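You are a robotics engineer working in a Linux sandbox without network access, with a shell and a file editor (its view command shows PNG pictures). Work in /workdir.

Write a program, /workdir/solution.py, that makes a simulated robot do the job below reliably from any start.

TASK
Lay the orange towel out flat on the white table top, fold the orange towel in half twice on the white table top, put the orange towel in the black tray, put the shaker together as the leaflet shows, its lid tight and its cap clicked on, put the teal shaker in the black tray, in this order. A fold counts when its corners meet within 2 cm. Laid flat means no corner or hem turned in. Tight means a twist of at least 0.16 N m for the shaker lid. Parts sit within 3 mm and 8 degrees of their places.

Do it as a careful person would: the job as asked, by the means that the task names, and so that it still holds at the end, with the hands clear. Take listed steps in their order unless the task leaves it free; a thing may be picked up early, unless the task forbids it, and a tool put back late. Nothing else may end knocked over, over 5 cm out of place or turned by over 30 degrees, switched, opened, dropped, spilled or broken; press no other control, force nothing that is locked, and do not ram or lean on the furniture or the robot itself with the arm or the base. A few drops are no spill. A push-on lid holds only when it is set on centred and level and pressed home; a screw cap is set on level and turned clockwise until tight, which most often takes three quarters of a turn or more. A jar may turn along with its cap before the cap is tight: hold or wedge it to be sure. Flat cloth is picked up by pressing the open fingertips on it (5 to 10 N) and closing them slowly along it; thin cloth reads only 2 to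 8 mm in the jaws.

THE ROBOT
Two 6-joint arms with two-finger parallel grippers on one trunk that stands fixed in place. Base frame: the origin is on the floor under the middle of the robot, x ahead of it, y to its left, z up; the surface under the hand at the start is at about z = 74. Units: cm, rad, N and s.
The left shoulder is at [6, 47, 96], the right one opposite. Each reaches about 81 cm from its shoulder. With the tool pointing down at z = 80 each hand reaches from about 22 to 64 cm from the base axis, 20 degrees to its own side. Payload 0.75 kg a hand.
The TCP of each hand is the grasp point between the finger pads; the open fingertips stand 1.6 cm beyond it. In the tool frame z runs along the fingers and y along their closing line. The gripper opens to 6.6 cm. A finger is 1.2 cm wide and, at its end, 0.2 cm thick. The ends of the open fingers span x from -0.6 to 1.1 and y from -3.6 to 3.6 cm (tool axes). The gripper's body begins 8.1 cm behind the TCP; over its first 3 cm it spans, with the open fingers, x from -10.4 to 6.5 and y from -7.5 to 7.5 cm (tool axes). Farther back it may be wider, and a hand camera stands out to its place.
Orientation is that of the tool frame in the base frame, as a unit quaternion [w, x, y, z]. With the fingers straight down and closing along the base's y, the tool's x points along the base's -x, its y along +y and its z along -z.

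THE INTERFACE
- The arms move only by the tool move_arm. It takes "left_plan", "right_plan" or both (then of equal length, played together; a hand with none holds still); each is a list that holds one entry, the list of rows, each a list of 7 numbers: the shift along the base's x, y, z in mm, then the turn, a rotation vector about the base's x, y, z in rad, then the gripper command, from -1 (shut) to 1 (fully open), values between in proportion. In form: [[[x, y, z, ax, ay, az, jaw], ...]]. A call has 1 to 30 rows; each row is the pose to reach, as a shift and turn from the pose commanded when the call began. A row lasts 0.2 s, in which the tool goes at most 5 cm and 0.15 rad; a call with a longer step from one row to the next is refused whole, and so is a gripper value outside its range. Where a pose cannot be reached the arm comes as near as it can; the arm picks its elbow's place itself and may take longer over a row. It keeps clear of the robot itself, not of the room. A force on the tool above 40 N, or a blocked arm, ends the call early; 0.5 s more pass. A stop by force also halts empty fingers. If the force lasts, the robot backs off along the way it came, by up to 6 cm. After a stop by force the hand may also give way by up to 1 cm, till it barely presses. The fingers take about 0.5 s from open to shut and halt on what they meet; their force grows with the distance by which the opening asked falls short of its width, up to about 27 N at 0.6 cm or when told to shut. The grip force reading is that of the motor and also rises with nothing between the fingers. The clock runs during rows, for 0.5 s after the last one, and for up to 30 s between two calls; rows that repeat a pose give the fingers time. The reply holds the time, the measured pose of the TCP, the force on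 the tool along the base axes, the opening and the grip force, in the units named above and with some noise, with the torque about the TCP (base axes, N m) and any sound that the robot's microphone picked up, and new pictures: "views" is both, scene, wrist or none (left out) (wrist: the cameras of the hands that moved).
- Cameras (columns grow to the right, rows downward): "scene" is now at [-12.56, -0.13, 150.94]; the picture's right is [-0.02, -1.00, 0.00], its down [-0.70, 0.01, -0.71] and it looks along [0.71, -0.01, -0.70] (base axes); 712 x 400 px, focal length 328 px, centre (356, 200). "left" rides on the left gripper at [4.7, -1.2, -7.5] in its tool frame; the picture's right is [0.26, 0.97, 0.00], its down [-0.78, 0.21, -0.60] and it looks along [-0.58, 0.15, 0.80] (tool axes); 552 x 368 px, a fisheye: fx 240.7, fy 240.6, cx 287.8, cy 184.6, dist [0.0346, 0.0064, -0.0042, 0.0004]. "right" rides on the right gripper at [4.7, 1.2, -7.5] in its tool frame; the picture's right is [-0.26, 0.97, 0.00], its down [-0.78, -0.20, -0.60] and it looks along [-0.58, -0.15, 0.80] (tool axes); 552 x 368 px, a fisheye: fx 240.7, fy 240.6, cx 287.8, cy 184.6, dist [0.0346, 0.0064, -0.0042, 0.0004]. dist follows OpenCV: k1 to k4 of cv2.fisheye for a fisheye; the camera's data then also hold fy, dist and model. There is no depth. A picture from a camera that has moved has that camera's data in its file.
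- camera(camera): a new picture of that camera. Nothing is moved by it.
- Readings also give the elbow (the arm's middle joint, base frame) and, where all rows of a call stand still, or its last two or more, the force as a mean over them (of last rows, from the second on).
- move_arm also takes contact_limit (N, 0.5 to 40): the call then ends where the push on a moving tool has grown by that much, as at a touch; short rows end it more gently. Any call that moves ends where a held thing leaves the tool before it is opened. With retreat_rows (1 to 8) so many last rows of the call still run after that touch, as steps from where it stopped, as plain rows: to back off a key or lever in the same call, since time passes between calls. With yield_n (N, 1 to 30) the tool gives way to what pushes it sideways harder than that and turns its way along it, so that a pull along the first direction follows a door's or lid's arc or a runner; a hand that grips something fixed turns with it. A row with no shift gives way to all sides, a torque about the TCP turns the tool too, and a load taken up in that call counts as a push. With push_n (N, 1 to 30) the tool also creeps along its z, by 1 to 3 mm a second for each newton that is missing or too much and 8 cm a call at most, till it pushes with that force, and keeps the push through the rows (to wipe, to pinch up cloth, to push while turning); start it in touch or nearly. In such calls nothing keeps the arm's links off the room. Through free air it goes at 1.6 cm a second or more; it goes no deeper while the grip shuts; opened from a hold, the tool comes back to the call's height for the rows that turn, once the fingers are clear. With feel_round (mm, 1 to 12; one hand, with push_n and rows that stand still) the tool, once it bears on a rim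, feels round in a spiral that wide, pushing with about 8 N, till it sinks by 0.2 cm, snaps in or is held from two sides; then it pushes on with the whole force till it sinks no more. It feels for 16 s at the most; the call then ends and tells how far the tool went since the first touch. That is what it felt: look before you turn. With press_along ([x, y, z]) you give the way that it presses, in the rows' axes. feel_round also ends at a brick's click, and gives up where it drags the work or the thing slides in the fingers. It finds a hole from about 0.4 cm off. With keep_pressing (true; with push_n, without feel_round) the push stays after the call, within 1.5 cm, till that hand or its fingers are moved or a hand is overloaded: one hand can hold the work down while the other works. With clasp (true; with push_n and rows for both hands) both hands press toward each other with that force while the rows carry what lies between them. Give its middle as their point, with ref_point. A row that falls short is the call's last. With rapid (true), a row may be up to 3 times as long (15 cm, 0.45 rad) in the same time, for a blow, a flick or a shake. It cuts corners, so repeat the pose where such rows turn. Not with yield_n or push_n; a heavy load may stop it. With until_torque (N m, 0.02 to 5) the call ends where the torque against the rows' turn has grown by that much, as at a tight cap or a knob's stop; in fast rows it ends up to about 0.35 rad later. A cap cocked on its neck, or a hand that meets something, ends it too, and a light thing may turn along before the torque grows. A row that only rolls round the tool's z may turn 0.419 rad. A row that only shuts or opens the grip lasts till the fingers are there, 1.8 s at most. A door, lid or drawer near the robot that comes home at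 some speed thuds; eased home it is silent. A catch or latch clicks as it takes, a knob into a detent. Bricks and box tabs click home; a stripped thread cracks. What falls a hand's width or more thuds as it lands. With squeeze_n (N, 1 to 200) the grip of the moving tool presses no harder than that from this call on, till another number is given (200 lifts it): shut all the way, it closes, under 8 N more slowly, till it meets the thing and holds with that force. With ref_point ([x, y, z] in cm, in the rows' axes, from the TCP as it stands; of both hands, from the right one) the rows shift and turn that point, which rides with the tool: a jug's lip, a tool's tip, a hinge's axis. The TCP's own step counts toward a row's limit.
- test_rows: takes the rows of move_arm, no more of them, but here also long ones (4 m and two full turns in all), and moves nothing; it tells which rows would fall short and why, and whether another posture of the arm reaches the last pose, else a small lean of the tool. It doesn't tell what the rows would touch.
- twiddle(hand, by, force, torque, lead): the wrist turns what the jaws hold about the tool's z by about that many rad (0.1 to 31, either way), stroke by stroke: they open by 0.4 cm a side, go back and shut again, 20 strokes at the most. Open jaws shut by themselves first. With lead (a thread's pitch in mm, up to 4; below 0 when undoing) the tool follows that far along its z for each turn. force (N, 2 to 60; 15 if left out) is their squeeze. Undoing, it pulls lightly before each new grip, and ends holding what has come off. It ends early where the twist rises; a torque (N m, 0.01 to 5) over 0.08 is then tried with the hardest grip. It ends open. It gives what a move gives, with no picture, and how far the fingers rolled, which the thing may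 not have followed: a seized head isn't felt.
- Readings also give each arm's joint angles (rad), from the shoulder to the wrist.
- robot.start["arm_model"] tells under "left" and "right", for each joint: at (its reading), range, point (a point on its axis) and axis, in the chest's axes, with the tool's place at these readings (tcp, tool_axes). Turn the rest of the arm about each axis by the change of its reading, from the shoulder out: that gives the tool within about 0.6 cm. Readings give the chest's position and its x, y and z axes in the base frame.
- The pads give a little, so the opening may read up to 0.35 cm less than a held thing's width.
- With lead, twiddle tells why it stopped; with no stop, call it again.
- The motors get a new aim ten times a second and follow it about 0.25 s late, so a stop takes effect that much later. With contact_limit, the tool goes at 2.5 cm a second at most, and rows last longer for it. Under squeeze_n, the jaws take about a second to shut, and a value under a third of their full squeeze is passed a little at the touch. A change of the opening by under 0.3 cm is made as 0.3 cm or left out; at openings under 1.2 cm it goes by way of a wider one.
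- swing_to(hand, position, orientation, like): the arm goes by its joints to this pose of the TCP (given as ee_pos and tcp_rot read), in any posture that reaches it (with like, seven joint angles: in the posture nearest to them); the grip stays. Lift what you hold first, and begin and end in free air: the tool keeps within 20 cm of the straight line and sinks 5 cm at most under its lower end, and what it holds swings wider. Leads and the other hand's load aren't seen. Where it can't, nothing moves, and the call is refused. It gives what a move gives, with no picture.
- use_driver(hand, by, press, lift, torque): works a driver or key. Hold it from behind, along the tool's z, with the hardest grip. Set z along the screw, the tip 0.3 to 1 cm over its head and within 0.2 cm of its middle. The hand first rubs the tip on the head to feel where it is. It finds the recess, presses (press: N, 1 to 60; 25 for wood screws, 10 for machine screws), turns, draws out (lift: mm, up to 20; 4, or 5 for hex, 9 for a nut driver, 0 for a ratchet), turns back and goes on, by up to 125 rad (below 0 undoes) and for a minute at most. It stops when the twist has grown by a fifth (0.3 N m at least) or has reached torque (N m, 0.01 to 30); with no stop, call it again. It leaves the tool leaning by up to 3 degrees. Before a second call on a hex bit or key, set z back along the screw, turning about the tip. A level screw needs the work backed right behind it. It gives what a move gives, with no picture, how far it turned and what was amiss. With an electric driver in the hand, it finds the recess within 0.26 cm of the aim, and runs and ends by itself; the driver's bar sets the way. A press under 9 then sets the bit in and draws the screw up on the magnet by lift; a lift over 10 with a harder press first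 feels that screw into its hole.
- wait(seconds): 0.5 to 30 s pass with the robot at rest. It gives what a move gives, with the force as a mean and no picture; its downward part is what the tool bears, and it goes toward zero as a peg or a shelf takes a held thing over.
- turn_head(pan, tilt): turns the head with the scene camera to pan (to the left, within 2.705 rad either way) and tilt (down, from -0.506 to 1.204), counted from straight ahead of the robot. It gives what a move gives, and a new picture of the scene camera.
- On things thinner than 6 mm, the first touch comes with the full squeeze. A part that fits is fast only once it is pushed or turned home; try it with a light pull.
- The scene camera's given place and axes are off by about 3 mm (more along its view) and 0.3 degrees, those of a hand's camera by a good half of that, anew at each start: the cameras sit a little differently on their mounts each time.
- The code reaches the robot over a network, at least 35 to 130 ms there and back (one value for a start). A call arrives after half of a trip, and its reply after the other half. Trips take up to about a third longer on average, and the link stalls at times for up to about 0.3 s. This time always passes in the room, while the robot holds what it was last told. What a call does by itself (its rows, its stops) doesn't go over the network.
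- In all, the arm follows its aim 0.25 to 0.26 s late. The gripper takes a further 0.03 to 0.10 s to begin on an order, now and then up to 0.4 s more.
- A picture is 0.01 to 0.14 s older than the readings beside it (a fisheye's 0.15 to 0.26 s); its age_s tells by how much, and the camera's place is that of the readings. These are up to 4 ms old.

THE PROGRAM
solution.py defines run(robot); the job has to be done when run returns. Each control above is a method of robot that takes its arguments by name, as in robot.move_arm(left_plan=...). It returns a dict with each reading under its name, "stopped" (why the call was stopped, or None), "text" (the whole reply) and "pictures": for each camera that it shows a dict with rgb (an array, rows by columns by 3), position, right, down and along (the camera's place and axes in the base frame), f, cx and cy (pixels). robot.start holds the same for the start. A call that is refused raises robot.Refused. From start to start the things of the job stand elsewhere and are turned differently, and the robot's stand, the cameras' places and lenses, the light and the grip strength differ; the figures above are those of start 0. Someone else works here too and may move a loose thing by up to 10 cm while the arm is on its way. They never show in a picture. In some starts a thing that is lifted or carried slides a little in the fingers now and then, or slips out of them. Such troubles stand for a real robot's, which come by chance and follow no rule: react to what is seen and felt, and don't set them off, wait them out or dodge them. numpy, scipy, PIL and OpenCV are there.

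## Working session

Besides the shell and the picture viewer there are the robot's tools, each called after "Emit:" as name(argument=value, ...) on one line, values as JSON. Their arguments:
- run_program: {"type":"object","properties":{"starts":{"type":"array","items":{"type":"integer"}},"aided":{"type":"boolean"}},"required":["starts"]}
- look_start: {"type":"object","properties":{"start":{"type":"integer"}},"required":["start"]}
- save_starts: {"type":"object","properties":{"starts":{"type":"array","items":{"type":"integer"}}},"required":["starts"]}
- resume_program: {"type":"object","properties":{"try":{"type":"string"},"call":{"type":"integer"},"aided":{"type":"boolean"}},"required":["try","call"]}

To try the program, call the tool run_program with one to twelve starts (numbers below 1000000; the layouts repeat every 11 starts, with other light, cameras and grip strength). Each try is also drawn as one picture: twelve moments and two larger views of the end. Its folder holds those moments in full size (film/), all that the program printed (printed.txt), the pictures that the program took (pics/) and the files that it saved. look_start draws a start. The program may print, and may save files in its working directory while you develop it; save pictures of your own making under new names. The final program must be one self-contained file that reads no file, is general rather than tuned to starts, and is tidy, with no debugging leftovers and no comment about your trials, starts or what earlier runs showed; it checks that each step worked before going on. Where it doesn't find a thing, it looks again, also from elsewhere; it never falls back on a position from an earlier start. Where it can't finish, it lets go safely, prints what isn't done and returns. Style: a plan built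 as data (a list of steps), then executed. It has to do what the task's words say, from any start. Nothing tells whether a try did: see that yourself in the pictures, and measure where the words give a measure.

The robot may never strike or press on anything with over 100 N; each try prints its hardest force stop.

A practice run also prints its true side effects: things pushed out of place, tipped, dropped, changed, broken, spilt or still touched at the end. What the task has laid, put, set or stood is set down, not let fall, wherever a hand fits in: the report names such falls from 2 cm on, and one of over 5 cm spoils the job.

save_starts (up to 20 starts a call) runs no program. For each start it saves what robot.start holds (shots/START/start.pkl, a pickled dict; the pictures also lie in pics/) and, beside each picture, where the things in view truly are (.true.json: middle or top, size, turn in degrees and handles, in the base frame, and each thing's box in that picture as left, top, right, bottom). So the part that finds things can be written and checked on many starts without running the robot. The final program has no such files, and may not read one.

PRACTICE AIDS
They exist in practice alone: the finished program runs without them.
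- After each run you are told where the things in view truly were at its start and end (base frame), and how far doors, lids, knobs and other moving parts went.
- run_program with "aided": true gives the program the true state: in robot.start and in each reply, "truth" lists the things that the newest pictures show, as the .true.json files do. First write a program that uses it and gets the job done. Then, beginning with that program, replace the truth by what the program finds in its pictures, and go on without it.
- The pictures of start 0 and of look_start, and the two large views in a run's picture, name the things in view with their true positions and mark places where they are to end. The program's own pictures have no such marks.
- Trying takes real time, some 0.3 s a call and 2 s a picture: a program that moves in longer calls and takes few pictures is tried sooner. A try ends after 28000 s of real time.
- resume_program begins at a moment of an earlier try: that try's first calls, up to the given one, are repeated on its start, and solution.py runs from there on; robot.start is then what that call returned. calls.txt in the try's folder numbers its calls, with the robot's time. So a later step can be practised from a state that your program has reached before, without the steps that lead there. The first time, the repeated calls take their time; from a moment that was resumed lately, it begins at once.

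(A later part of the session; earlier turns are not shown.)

View /workdir/tmp/h1.png

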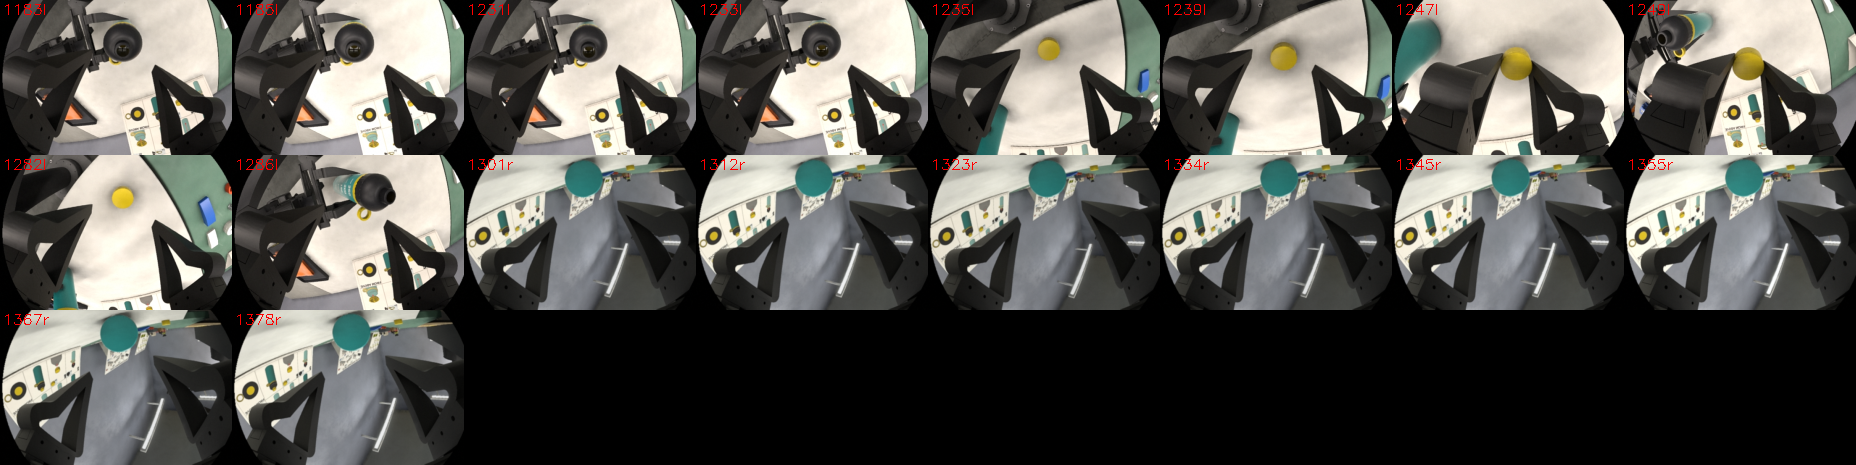

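```bash
cd /workdir; wc -l src/*.py; cat src/h_shaker.py
```

```text
   162 src/a_core.py
   410 src/b_rig.py
   232 src/c_see.py
   230 src/d_bench.py
   197 src/e_parts.py
   228 src/f_towel.py
   633 src/g_cloth.py
   419 src/h_shaker.py
   111 src/i_plan.py
  2622 total


# ---------------------------------------------------------------- building the shaker

# part: how high its foot is over the table where it meets the bottle, and where it sits
SEATS = {BALL: (15.0, 14.3), RING: (15.0, 12.75), STRAINER: (15.0, 14.2), LID: (15.1, 14.35), CAP: (18.35, 17.25)}
HOPS = [(0.0, 0)] * 2 + [(0.15, way) for way in (0, 180, 90, 270)] + [(0.3, way) for way in (45, 225, 135, 315)]
THREAD = (0.7, 9.4)       # the lid goes down by so many cm, in so many rad
TIGHT = 0.175             # N m
WAIST, CHEST = 7.0, 10.0  # how high the bottle is held while it is built, and while it is carried


def site(bench):
    """Where the shaker is built: the left hand reaches it from above, the right one from the side."""
    return zone_point(bench, 7.0, 8.0, 0.0)


def print_bearing(view, foot):
    """The bearing at which the bottle's column of figures stands."""
    bearings, heights = bearing(view.p - foot) + np.arange(-66, 67), np.arange(2.05, 12.5, 0.1)
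    wall = foot + BOTTLE.radius * np.array([heading(b) for b in bearings]) + heights[:, None, None] * UP
    red = view.sample(view.rgb[..., 0].astype(np.float32), view.project(wall))
    figures = np.cos(2 * np.pi * (heights - 3.1) / 2.09) @ (red - ndimage.gaussian_filter1d(red, 10, axis=0))
    return float(bearings[np.argmax(ndimage.gaussian_filter1d(figures, 13, mode="constant"))])


def stand_bottle(job):
    """Stand the bottle at the site, its figures turned to where the right hand will come from."""
    bench, spot = job.bench, site(job.bench)
    make_room(job, PARTS[1:])
    for _ in range(3):
        bench.park()
        scene, wanted = job.rig.scene(), 0.0
        if BOTTLE in bench.places and bench.spot_again(BOTTLE, scene) is not None:
            wanted = wrap(job.rig.right.outward(spot) + 170 - print_bearing(scene, bench.places[BOTTLE]))
            if at_site(job) and abs(wanted) < 35:
                return
        pick(job, BOTTLE)
        R = turned_for(job, spot, wanted)
        if R is None:
            raise Trouble("the bottle cannot be stood where the shaker is to be built")
        put_down(job, spot, R)


def at_site(job):
    return BOTTLE in job.bench.places and norm(job.bench.places[BOTTLE] - site(job.bench)) < 3


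def side_pose(arm, foot, height, back=0.0):
    """The hand lying nearly level, round the bottle's body or so far short of it."""
    outward = arm.outward(foot)
    R = tool(outward, 80 - 1.7 * np.clip(height - WAIST, 0, 3))
    return foot + height * UP - PAD * R[:, 0] - back * heading(outward), R


def hold_bottle(job):
    """Take the standing bottle from the side with the right hand, and press it onto the table."""
    rig, bench, arm = job.rig, job.bench, job.rig.right
    for _ in range(4):
        find_bottle(job)
        foot = bench.places[BOTTLE]
        if arm.q[4] > 0:
            bench.go(arm, side_pose(arm, foot, 23, 11)[0], tool(arm.outward(foot), 35), opening=FULL_OPENING)
            rig.swing(arm, *side_pose(arm, foot, 23, 11))
        for back in (8, 8, 4):
            rig.settle(arm, *side_pose(arm, foot, WAIST, back), within=0.15)
            view = rig.look(arm)
            before, foot = foot, bench.spot_again(BOTTLE, view)
            if foot is None or back == 4 and norm(foot - before) > 1.0:
                break
            if back == 8:
                job.eye = print_bearing(view, foot) + 75.5
        else:
            rig.settle(arm, *side_pose(arm, foot, WAIST), within=0.15, speed=4)
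            if clasp_bottle(job):
                rig.steer(arm, arm.bearing_down(6.0), 4)
                return
        release_bottle(job)
        bench.park(arm)
    raise Trouble("the right hand does not get hold of the bottle")


def find_bottle(job):
    bench = job.bench
    if BOTTLE not in bench.places or LID not in job.fitted and bench.spot_again(BOTTLE, job.rig.scene()) is None:
        if not bench.find_parts(bench.look_around(), [BOTTLE]):
            raise Trouble("the bottle is not to be found")


def clasp_bottle(job):
    job.rig.grip([job.rig.right], 0.0, rows=5, squeeze_n=200)
    return has_bottle(job)


def has_bottle(job):
    return job.rig.right.holding and abs(job.rig.right.opening - 2 * BOTTLE.radius) < 0.4


def open_round_bottle(job):
    rig, arm = job.rig, job.rig.right
    rig.steer(arm, arm.bearing_down(0.0), 3)
    rig.grip([arm], FULL_OPENING, rows=6)


def release_bottle(job):
    arm = job.rig.right
    open_round_bottle(job)
    job.rig.move(arm, arm.p - 7 * heading(arm.outward(arm.p)), speed=5)


def bottle_foot(job):
    """The table point under the mouth of the held bottle."""
    return at(job.rig.right.p + job.rig.right.R @ job.mouth, TABLE)


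def seat_of(job, part):
    """How high the part's foot is once it is on."""
    sunk = THREAD[0] * min(job.screwed / THREAD[1], 1.0) if part is LID else 0.0
    return 0.0 if part is BOTTLE else SEATS[part][1] - sunk


def look_from_above(job, height=BOTTLE.height):
    """The left hand's view of the bottle's top, from where it brings the parts."""
    arm, foot = job.rig.left, job.bench.places[BOTTLE]
    R = tool(arm.outward(foot))
    job.bench.go(arm, foot + (height + 2.5) * UP - R @ TIPS, R, opening=FULL_OPENING)
    return job.rig.look(arm)


def look_inside(job):
    """How bright the bottle's floor is, seen straight down its mouth, against the table."""
    arm, foot = job.rig.left, bottle_foot(job)
    R = tool(arm.outward(foot) + 80)
    job.bench.go(arm, foot + 27.5 * UP - R @ (arm.camera_p - [0.8, 0, 0]), R)
    view = job.rig.look(arm)
    green = view.rgb[..., 1].astype(np.float32)
    floor = foot + 2 * UP + np.linspace(0.3, 1.8, 8)[:, None, None] * Part.CIRCLE
    return float(view.sample(green, view.project(floor)).mean() / np.median(green[labelled(view) == WHITE]))


def outline_of(job, part):
    """The shape that a part shows once it is on the bottle, and how high that shape's foot is."""
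    return (COLLAR, SEATS[RING][1]) if part is STRAINER else (part, seat_of(job, part))


def find_mouth(job):
    """Have the left hand's camera find the top of the held bottle; tell how far that has shifted in the grip."""
    bench, right = job.bench, job.rig.right
    top = next(part for part in (LID, STRAINER, BOTTLE) if part in job.fitted + [BOTTLE])
    shape, foot = outline_of(job, top)
    view = look_from_above(job, seat_of(job, top) + top.height)
    seen = shape.fit(view, bench.places[BOTTLE] + foot * UP, reach=0.8, fine=0.01)[0]
    if shape.match(view, seen)[0] < 0.6:
        return np.inf
    bench.places[BOTTLE] = at(seen, TABLE)
    before, job.mouth = job.mouth, right.R.T @ (at(seen, TABLE + BOTTLE.height) - right.p)
    return 0.0 if before is None else norm(job.mouth - before)


def steady_bottle(job):
    """Have the right hand hold the bottle upright, and know where its top is."""
    bench = job.bench
    if has_bottle(job) and job.mouth is not None:
        if job.fitted[-1:] == [STRAINER] or find_mouth(job) < 0.55:       # the strainer hides the mouth
            return
    if has_bottle(job):
        bench.park()
        release_bottle(job)
    make_room(job, [part for part in job.loose() if part is not BOTTLE])
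    bench.park()
    hold_bottle(job)
    job.mouth = None
    if find_mouth(job) > 0:
        raise Trouble("the bottle's top is not to be made out")


def sight_held(job, adopt=True):
    """Find how the part sits between the fingers: the view, its foot, and by how much it has tipped."""
    arm, (part, foot, axes) = job.rig.left, job.held
    view, (p, R) = job.rig.look(arm), arm.pose()
    shifts = np.c_[R.T, np.zeros((3, 3))]
    tipping = np.r_[-np.cross(0.3 * R[:, 1], part.tips * UP), 0.3 * R[:, 1]]
    plain = part.fit(view, p + R @ foot, R @ axes, shifts[:2], reach=0.7, fine=0.01)
    slid = part.fit(view, *plain, shifts if part is BALL else np.vstack([shifts, tipping]), reach=1.0, fine=0.01)
    tipped = np.degrees(norm(logm(slid[1] @ plain[1].T)))
    best = slid if part.match(view, *slid)[0] > part.match(view, *plain)[0] + 0.04 else plain
    if adopt:
        if part.match(view, *best)[0] < (0.4 if part is BALL else 0.55):
            raise Trouble(f"the {part.name} does not sit well in the fingers")
        job.held = (part, R.T @ (best[0] - p), R.T @ best[1])
    return view, best[0], tipped


def level(job, R):
    """This tool, tipped so that the held part stands upright."""
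    return expm(np.cross(R @ job.held[2][:, 2], UP)) @ R


def bring(job, part):
    """Fetch a part and hold it up beside the bottle's mouth; give the tool's axes for putting it on."""
    arm = job.rig.left
    pick(job, part)
    outward = arm.outward(bottle_foot(job))
    beside = bottle_foot(job) + 12.5 * heading(outward + 90)
    R = turn(UP, outward - bearing(-arm.R[:, 0])) @ arm.R
    carry(job, beside + 1.5 * UP - R @ job.held[1], R)
    view, foot, _ = sight_held(job)
    if part is RING:
        swing = wrap(job.eye - ring_eye(view, foot))
        R = turn(UP, np.clip(swing, -165, 165)) @ R
    carry(job, beside + (SEATS[part][0] + 2.5) * UP - R @ job.held[1], R)
    sight_held(job)
    return R


def set_on(job, R):
    """Lower the held part onto its seat, trying again a hair to each side if it stops short."""
    rig, arm, part = job.rig, job.rig.left, job.held[0]
    entry, seat = SEATS[part]

    def pose(height):
        axes = level(job, R)
        if part is BALL:          # the fingertips stay out of the mouth, where they could not open
            height = max(height, BOTTLE.height + 0.35 + TIP - job.held[1][2])
        return bottle_foot(job) + height * UP + hop - axes @ job.held[1], axes

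    def lower(heights, lag):
        for height in heights:
            rig.creep(arm, *pose(height))
            if not holds(arm, part):
                raise Trouble(f"the {part.name} slipped from the fingers")
            if arm.p[2] > pose(height)[0][2] + lag:
                return False
        return True

    for distance, way in HOPS:
        hop = distance * heading(way)
        for _ in range(3):
            rig.move(arm, *pose(entry + 2.6), speed=6)
            lower(entry + np.array([2.0, 1.5, 1.0, 0.55]), 1.0)
            if norm((arm.p - pose(entry)[0])[:2]) < 0.1:
                break
        entered = lower(entry + np.array([0.15, -0.25, -0.6]), 0.4)
        if entered and part is RING:
            entered = sight_held(job, adopt=False)[2] < 7.0
        if entered:
            deepest = seat - (0.0 if part is BALL else 0.35)
            lower(np.linspace(entry - 0.6, deepest, 2 + int(2 * (entry - seat)))[1:], 0.55)
            if arm.p[2] < pose(seat)[0][2] + 0.4:
                return
        rig.move(arm, at(arm.p, pose(entry + 2.6)[0][2]), speed=3)
        sight_held(job)
    raise Trouble(f"the {part.name} does not go on")


def leave(job):
    """Let go of the part that sits on the bottle."""
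    rig, arm, part = job.rig, job.rig.left, job.held[0]
    if part is not BALL:
        rig.steer(arm, arm.bearing_down(2.0), 3)
    rig.grip([arm], gape(part), rows=4)
    job.held = None
    rig.move(arm, *arm.reaching(at(arm.tips, TABLE + SEATS[part][0] + part.height + 1.0), arm.R), speed=4)


def roll(job, angle, speed=0.12, **options):
    """Turn only the left wrist, to this angle; less is clockwise."""
    arm = job.rig.left
    return job.rig.steer(arm, np.r_[arm.aim[:5], angle], 1 + int(abs(angle - arm.aim[5]) / speed), **options)


def stroke(job):
    """Turn the gripped lid on; tell the twist that it ends with, over that of its free run."""
    rig, arm = job.rig, job.rig.left
    free = [0.11]
    while arm.q[5] > -2.3:
        before = arm.q[5]
        ran = roll(job, max(before - 0.6, -2.6), 0.05, until_torque=0.25)
        job.screwed += before - arm.q[5]
        twists = [rig.reply["left_moment"][2]]
        if ran and twists[0] < np.mean(free) + 0.1:
            free.append(twists[0])
            continue
        for _ in range(5):
            roll(job, arm.aim[5] - 0.04, 0.02)
            twists.append(rig.reply["left_moment"][2])
        if np.mean(twists[2:]) - np.mean(free) > TIGHT:
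            return np.mean(twists[2:]) - np.mean(free)
    return 0.0


def screw_lid(job):
    """Turn the lid clockwise by its spout, stroke by stroke, until it resists."""
    rig, arm = job.rig, job.rig.left
    steady_bottle(job)
    for _ in range(5):
        roll(job, 2.6)
        R = tool(bearing(-arm.R[:, 0]))
        p = grip_pose(LID, bottle_foot(job) + seat_of(job, LID) * UP, R)
        rig.move(arm, p + 1.8 * UP, R, opening=gape(LID))
        if rig.sink(arm, p, R) and rig.grip([arm], 0.0, rows=4) and holds(arm, LID):
            rig.steer(arm, arm.bearing_down(7.0), 3)
            before, job.twist = job.screwed, stroke(job)
            if job.twist and job.screwed < 0.6 * THREAD[1]:       # it binds too early: it is cocked
                roll(job, 2.6, 0.05)
                job.screwed, job.twist = before, 0.0
        rig.grip([arm], gape(LID), rows=3)
        rig.move(arm, p + 2.5 * UP, R=tool(bearing(-arm.R[:, 0])), speed=5)
        if job.twist:
            break
    roll(job, 0.0)


def lid_is_tight(job):
    return job.twist > TIGHT and sits(job, LID)


def press_cap(job):
    rig, arm = job.rig, job.rig.left
    for force in (10, 15, 20, 25, 30):
        if "snap" not in rig.heard:
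            rig.steer(arm, arm.bearing_down(force), 5)
    if "snap" not in rig.heard:
        raise Trouble("the cap does not click")


def fit(job, part):
    """Put the next part on the bottle."""
    steady_bottle(job)
    if part is BALL and job.empty is None:
        job.empty = look_inside(job)
    R = bring(job, part)
    job.rig.heard = ""
    set_on(job, R)
    if part is CAP:
        press_cap(job)
    leave(job)


def sits(job, part):
    """Whether the left hand's camera shows the part in its place."""
    if part is BALL:
        there = look_inside(job) > job.empty + 0.01
    else:
        shape, foot = outline_of(job, part)
        seat = bottle_foot(job) + foot * UP
        view = look_from_above(job, max(BOTTLE.height, seat_of(job, part) + part.height))
        seen = shape.fit(view, seat, reach=0.6)[0]
        there = norm(seen - seat) < 0.55 and shape.match(view, seen)[0] > (0.62 if shape is COLLAR else 0.5)
    if there and part not in job.fitted:
        job.fitted.append(part)
    return there


def tray_spot(job):
    """The spot in the far half of the tray that lies clearest of its rim and of the towel."""
    bench, scene = job.bench, job.rig.scene()
    bench.follow_tray(scene)
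    grid = Grid.around(bench.tray[0], 22, 0.25)
    towel = grid.seen(scene, labelled(scene) == ORANGE, TABLE + 2.5) > 0.5
    towel = cv2.morphologyEx(towel.astype(np.uint8), cv2.MORPH_OPEN, disc(2))
    room = np.minimum(ndimage.distance_transform_edt(1 - towel) * grid.step, -bench.off_tray(grid.points) - 1.0)
    own = (grid.points - bench.tray[0]) @ turn(UP, bench.tray[1])
    score = np.where(own[..., 0] > 6, np.minimum(room, 5.5) + 0.02 * own[..., 0] - 0.01 * abs(own[..., 1]), -9)
    best = np.unravel_index(np.argmax(score), room.shape)
    return grid.points[best] + TRAY_FLOOR * UP


def stow_shaker(job):
    """Carry the shaker by its body to the free end of the tray."""
    rig, bench, arm = job.rig, job.bench, job.rig.right

    def carry_along(points):
        going = rig.follow({arm: [side_pose(arm, point, grasp) for point in points]}, speed=7)
        bench.places[BOTTLE] = at(arm.p + PAD * arm.R[:, 0], TABLE)
        if not going or not has_bottle(job):
            raise Trouble("the shaker slipped from the fingers")

    bench.park()
    if not has_bottle(job):
        if BOTTLE in bench.places and bench.off_tray(bench.places[BOTTLE]) < 0:
            return
        hold_bottle(job)
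    start = at(arm.p + PAD * arm.R[:, 0], TABLE)
    open_round_bottle(job)
    rig.settle(arm, *side_pose(arm, start, CHEST), speed=3, within=0.15)
    if not clasp_bottle(job):
        raise Trouble("the right hand lost the shaker")
    grasp, spot = arm.p[2] - TABLE, tray_spot(job)
    way = np.linspace(start, at(spot, TABLE), 13)
    carry_along(way + np.where(bench.off_tray(way) > 10, 1.5, 5.0)[:, None] * UP)
    middle = bench.tray[0]
    again = tray_spot(job)
    if norm(bench.tray[0] - middle) > 2.5:
        spot = again
        carry_along([at(spot, TABLE + 5.0)])
    carry_along([spot + 1.0 * UP])
    rig.move(arm, *side_pose(arm, spot - 0.7 * UP, grasp), speed=2, free=False)
    release_bottle(job)


def shaker_in_tray(job):
    bench = job.bench
    bench.park()
    scene = job.rig.scene()
    bench.follow_tray(scene)
    foot = BOTTLE.fit(scene, bench.places[BOTTLE] + TRAY_FLOOR * UP, reach=2.0)[0]
    match, sight = BOTTLE.match(scene, foot)
    return match > 0.7 and sight > 0.25 and bench.off_tray(foot) < -BOTTLE.radius


def drop_shaker(job):
    """Stand the shaker down if the right hand still holds it, and take that hand away."""
    arm = job.rig.right
    if has_bottle(job):
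        foot = at(arm.p + PAD * arm.R[:, 0], TABLE)
        job.rig.move(arm, *side_pose(arm, foot, min(arm.p[2] - TABLE, CHEST - 0.7)), speed=2, free=False)
    if arm.q[4] < 0:
        release_bottle(job)
```

```bash
cd /workdir; cat src/e_parts.py src/i_plan.py
```

```text
# ---------------------------------------------------------------- picking and placing parts

def grip_pose(part, foot, R):
    """Where the TCP is when the fingertips hold the part standing at `foot`."""
    across = 0.0 if part is LID else PAD          # the lid is to turn about the tool's own axis
    middle = foot + (part.tips + 0.4) * UP - R @ [across, 0.0, TIP - 0.4]
    return middle + max(0.0, foot[2] + part.tips - lowest_tip(middle, R, 0.0)) * UP


def gape(part):
    return min(part.width + (1.6 if part is STRAINER else 2.4), FULL_OPENING)


def grip_axes(bench, part, foot):
    """The most upright tool that reaches the part and leaves the hand room, or None."""
    arm = bench.rig.left
    outward = arm.outward(foot)
    yaws = outward + np.arange(-80, 81, 10)
    if part is RING:              # the fingers close on it clear of its eye
        yaws = bench.eye + np.r_[np.arange(-40, 41, 10), np.arange(140, 221, 10)]
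    options = []
    for lean in range(0, 34, 3):
        for yaw in yaws:
            R = tool(yaw, lean, outward)
            p = grip_pose(part, foot, R)
            if abs(wrap(yaw - outward)) < (100 if lean == 0 or part is RING else 25) and all(
                    arm.reaches(p + up * UP, R, 0.6) for up in (0, 6)):
                room = min(bench.hand_room(p + up * UP, R, FULL_OPENING, but=(part,)) for up in (0, 4))
                if room > 0.7:
                    options.append((min(room, 2.0) - 0.004 * abs(wrap(yaw - outward)), R))
        if options:
            return max(options, key=lambda option: option[0])[1]
    return None


def holds(arm, part):
    return part.width - 0.7 < arm.opening < part.width + 0.4


def approach(bench, part):
    """Bring the open hand just over the part, following it if it has moved; give the grip pose."""
    rig, arm = bench.rig, bench.rig.left
    foot, stage, R = bench.places[part], 0, None
    for _ in range(8):
        if stage < 2:
            R = grip_axes(bench, part, foot)
        if R is None:
            raise Trouble(f"the hand cannot get at the {part.name}")
        p = grip_pose(part, foot, R)
        over = (part.height - part.tips + (3.5 if stage == 0 else 0.7)) * UP
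        if stage == 0:
            bench.go(arm, p + over, R, opening=FULL_OPENING)
        else:
            rig.settle(arm, p + over, R, within=0.15)
        seen = bench.spot_again(part, rig.look(arm))
        if seen is None:
            return None
        shift, foot = norm(seen - foot), seen
        if stage and shift < 0.5:
            return grip_pose(part, foot, R), R
        stage = 0 if shift > 2.0 else stage + 1
    return None


def pick(job, part):
    """Take a part off the table with the left hand and lift it a little."""
    rig, bench, arm = job.rig, job.bench, job.rig.left
    for _ in range(5):
        find_loose(job)
        if part not in bench.places:
            raise Trouble(f"the {part.name} is not to be found")
        pose = approach(bench, part)
        if pose is None:
            del bench.places[part]
            continue
        p, R = pose
        rig.move(arm, at(p, arm.p[2]), R, opening=gape(part))
        if rig.sink(arm, p, R):
            rig.grip([arm], 0.0, rows=3, squeeze_n=200)
            held = arm.R.T @ (bench.places[part] - arm.p), arm.R.T
            if holds(arm, part) and rig.move(arm, arm.p + 1.5 * UP, speed=5) and holds(arm, part):
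                del bench.places[part]
                job.held = (part, *held)
                return
        rig.grip([arm], FULL_OPENING, rows=3)
        rig.move(arm, p + (part.height - part.tips + 4) * UP, R)
    raise Trouble(f"the {part.name} could not be picked up")


def carry(job, p, R, speed=10.0):
    """Take the held part to a pose of the hand, no higher than the things in between ask."""
    rig, bench, arm = job.rig, job.bench, job.rig.left
    part, foot, axes = job.held
    rim = foot + part.extent * Part.CIRCLE[::4] @ axes.T
    for height in np.arange(max(arm.p[2], p[2]), 112, 1.0):
        ends = [(at(arm.p, height), arm.R), (at(p, height), R)]
        if all(min(bench.hand_room(*pose, part.width), bench.room(pose[0] + rim @ pose[1].T).min()) > 0.9
               for pose in glide(ends, 30)[1:-2]):
            break
    if not rig.follow({arm: ends + [(p, R)]}, speed=speed) or not holds(arm, part):
        raise Trouble(f"the {part.name} slipped from the fingers")


def put_down(job, spot, R):
    """Stand the held part on the table."""
    rig, bench, arm = job.rig, job.bench, job.rig.left
    part, foot, _ = job.held
    p = spot - R @ foot
    carry(job, p + 1.5 * UP, R)
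    rig.move(arm, p - 0.25 * UP, R, speed=2, free=False)
    rig.steer(arm, arm.bearing_down(-2.0), 3)
    job.held = None
    bench.places[part] = spot
    for opening in (gape(part), part.width + 0.6, part.width + 0.4):
        rig.grip([arm], opening, rows=4)
        rig.move(arm, p + (part.height - part.tips + 1.0) * UP, R, speed=5)
        rig.move(arm, arm.p + 2.5 * UP, R, opening=FULL_OPENING, hold=2)
        if arm.opening > FULL_OPENING - 1.0:
            break
        rig.move(arm, p + 0.2 * UP, R, speed=3, free=False)       # the part is caught on the fingers
    if bench.spot_again(part, rig.look(arm)) is None:
        del bench.places[part]


def turned_for(job, spot, wanted=0.0):
    """The held part's tool, turned about the upright so as to reach the spot with room, or None.

    It turns by `wanted` if it can.
    """
    bench, arm = job.bench, job.rig.left
    part, foot, _ = job.held
    swing = wrap(arm.outward(spot) - arm.outward(arm.p))
    options = []
    for extra in range(-90, 91, 15):
        R = turn(UP, swing + extra) @ arm.R
        p = spot - R @ foot
        if -R[:, 0] @ heading(arm.outward(spot)) > -0.5 and all(arm.reaches(p + up * UP, R, 0.3) for up in (0, 7)):
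            options.append((min(bench.hand_room(p, R, FULL_OPENING), 2.0) - 0.004 * abs(swing + extra - wanted), R))
    return max(options, key=lambda option: option[0], default=(0, None))[1]


def parking(bench, part, leaving=()):
    """Free spots beside the towel's stretch, the best first: the bottle's far out, the others' clear of the bottle."""
    points = bench.grid.points[bench.inset > part.extent + 1.2]
    reach = np.linalg.norm((points - bench.rig.left.kin.shoulder)[..., :2], axis=-1)
    room = bench.room(points, but=(part, *leaving)) - part.extent
    beside = bench.off_zone(points) - part.extent
    cost = 30 * np.maximum(3.0 - beside, 0) + 60 * np.maximum(1.0 - room, 0)
    if part is BOTTLE:
        cost += 3 * np.maximum(9.0 - beside, 0) + np.maximum(2.5 - room, 0) ** 2 - 0.1 * points[:, 0]
        cost += 1000 * (reach > 57.0)
    else:
        cost += np.maximum(4.0 - room, 0) ** 2 + 0.3 * np.maximum(6.0 - beside, 0) + 0.08 * abs(points[:, 0] - 31)
        cost += 1000 * (reach > 55.0) + np.maximum(reach + part.extent - 50.0, 0)
        if BOTTLE in bench.places:
            cost += 10 * np.maximum(12.5 - np.linalg.norm(points - bench.places[BOTTLE], axis=-1), 0)
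        if BOTTLE in in_the_way(bench, PARTS):
            kept = parking(bench, BOTTLE, in_the_way(bench, PARTS))[0]
            cost += 20 * np.maximum(part.extent + BOTTLE.radius + 1.5 - np.linalg.norm(points - kept, axis=-1), 0)
    return points[np.argsort(cost)]


def in_the_way(bench, parts, share=1.0):
    """Those of the parts that lack this share of the distance which they are to keep from the towel's stretch."""
    return [part for part, foot in bench.places.items()
            if part in parts and bench.off_zone(foot) < part.radius + share * (7.0 if part is BOTTLE else 2.3)]


def find_loose(job):
    """Look around until all loose parts are found."""
    for _ in range(3):
        missing = [part for part in job.loose() if part not in job.bench.places]
        if missing:
            job.bench.find_parts(job.bench.look_around(), missing)


def make_room(job, parts=PARTS):
    """Stand these parts clear of the stretch that the towel needs, the bottle as late as may be."""
    bench, parts = job.bench, list(parts)
    find_loose(job)
    while in_the_way(bench, parts):
        part = min(in_the_way(bench, parts),
                   key=lambda p: (grip_axes(bench, p, bench.places[p]) is None, p is BOTTLE, -p.extent))
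        parts.remove(part)
        pick(job, part)
        set_aside(job)
        find_loose(job)


def set_aside(job):
    for spot in parking(job.bench, job.held[0])[:3000:25]:
        R = turned_for(job, spot)
        if R is not None:
            return put_down(job, spot, R)
    raise Trouble(f"there is no place for the {job.held[0].name}")


# ---------------------------------------------------------------- the plan

class Job:
    """The robot, the bench, and how far the work has got."""

    def __init__(self, robot):
        self.rig = Rig(robot)
        self.bench = Bench(self.rig)
        self.twists = {}          # arm: how far its hand is turned against the corner that it holds
        self.relaid = 0           # how often in a row the towel was laid anew from a hem
        self.stack = None         # the corners of the twice folded towel, as last seen
        self.held = None          # the part in the left hand, its foot and its axes in the tool frame
        self.fitted = []
        self.mouth = None         # the bottle's mouth in the frame of the right hand, which holds it
        self.eye = None           # the bearing that the ring's eye is to have
        self.empty = None         # how bright the empty bottle's floor looks
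        self.screwed = 0.0        # how far the lid has been turned
        self.twist = 0.0          # the twist that it took in the end

    def loose(self):
        return [part for part in PARTS if part not in self.fitted]


def parts_found(job):
    find_loose(job)
    return all(part in job.bench.places for part in PARTS)


def has_room(job):
    return parts_found(job) and not in_the_way(job.bench, PARTS, 0.5)


def drop_part(job):
    """Stand the part that the left hand still holds on the table, and open that hand."""
    rig, arm = job.rig, job.rig.left
    if job.held and holds(arm, job.held[0]):
        set_aside(job)
    job.held = None
    rig.grip([arm], FULL_OPENING, rows=4)
    job.bench.rise(arm)


# A step is tried until its check holds, and `tidy` frees the hands after a try that broke off.
# If a failed try has undone the step before, or is the second in a row, the work goes back to the step numbered `back`.
Step = collections.namedtuple("Step", "name do check tidy tries back", defaults=(4, None))


def fitting(part):
    return Step(f"put the {part.name} in its place", functools.partial(fit, part=part),
                functools.partial(sits, part=part), drop_part)


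PLAN = [
    Step("find the table, the tray and the parts", calibrate, parts_found, drop_part, 2),
    Step("clear a stretch of the table", make_room, has_room, drop_part, 12),
    Step("lay the towel out flat", spread, is_flat, drop_cloth, 20),
    Step("fold the towel lengthwise", fold_lengthwise, is_strip, drop_cloth, 8, back=1),
    Step("fold the towel crosswise", fold_crosswise, is_folded, drop_cloth, 6, back=1),
    Step("put the towel in the tray", stow_towel, towel_in_tray, drop_cloth, 4, back=1),
    Step("stand the bottle within reach of both hands", stand_bottle, at_site, drop_part),
    fitting(BALL),
    fitting(RING),
    fitting(STRAINER),
    fitting(LID),
    Step("screw the lid tight", screw_lid, lid_is_tight, drop_part, 3),
    fitting(CAP),
    Step("put the shaker in the tray", stow_shaker, shaker_in_tray, drop_shaker, 3),
]


def attempt(job, *actions):
    """Do these in turn; give what the last one tells, or None if one of them breaks off."""
    try:
        return [action(job) for action in actions][-1]
    except (Trouble, LookupError, ValueError, cv2.error) as trouble:       # also a picture that makes no sense
        print(f"trouble: {trouble}")
        return None


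def execute(job, plan, index=0):
    """Work through the plan; give the steps that are not done."""
    tried, failed = collections.Counter(), None
    while index < len(plan) and tried[index] < plan[index].tries:
        step = plan[index]
        tried[index] += 1
        if attempt(job, step.do, step.check):
            print(f"done: {step.name}")
            index, failed = index + 1, None
        else:
            attempt(job, step.tidy)
            if step.back is not None and (not attempt(job, plan[index - 1].check) or step is failed):
                index = step.back
            failed = step
    return plan[index:]


def clear_hands(job):
    job.bench.park(job.rig.left)
    if has_bottle(job):
        release_bottle(job)
    job.bench.park(job.rig.right)


def run(robot):
    job = Job(robot)
    left_over = execute(job, PLAN)
    attempt(job, clear_hands)
    for step in left_over:
        print(f"not done: {step.name}")
```

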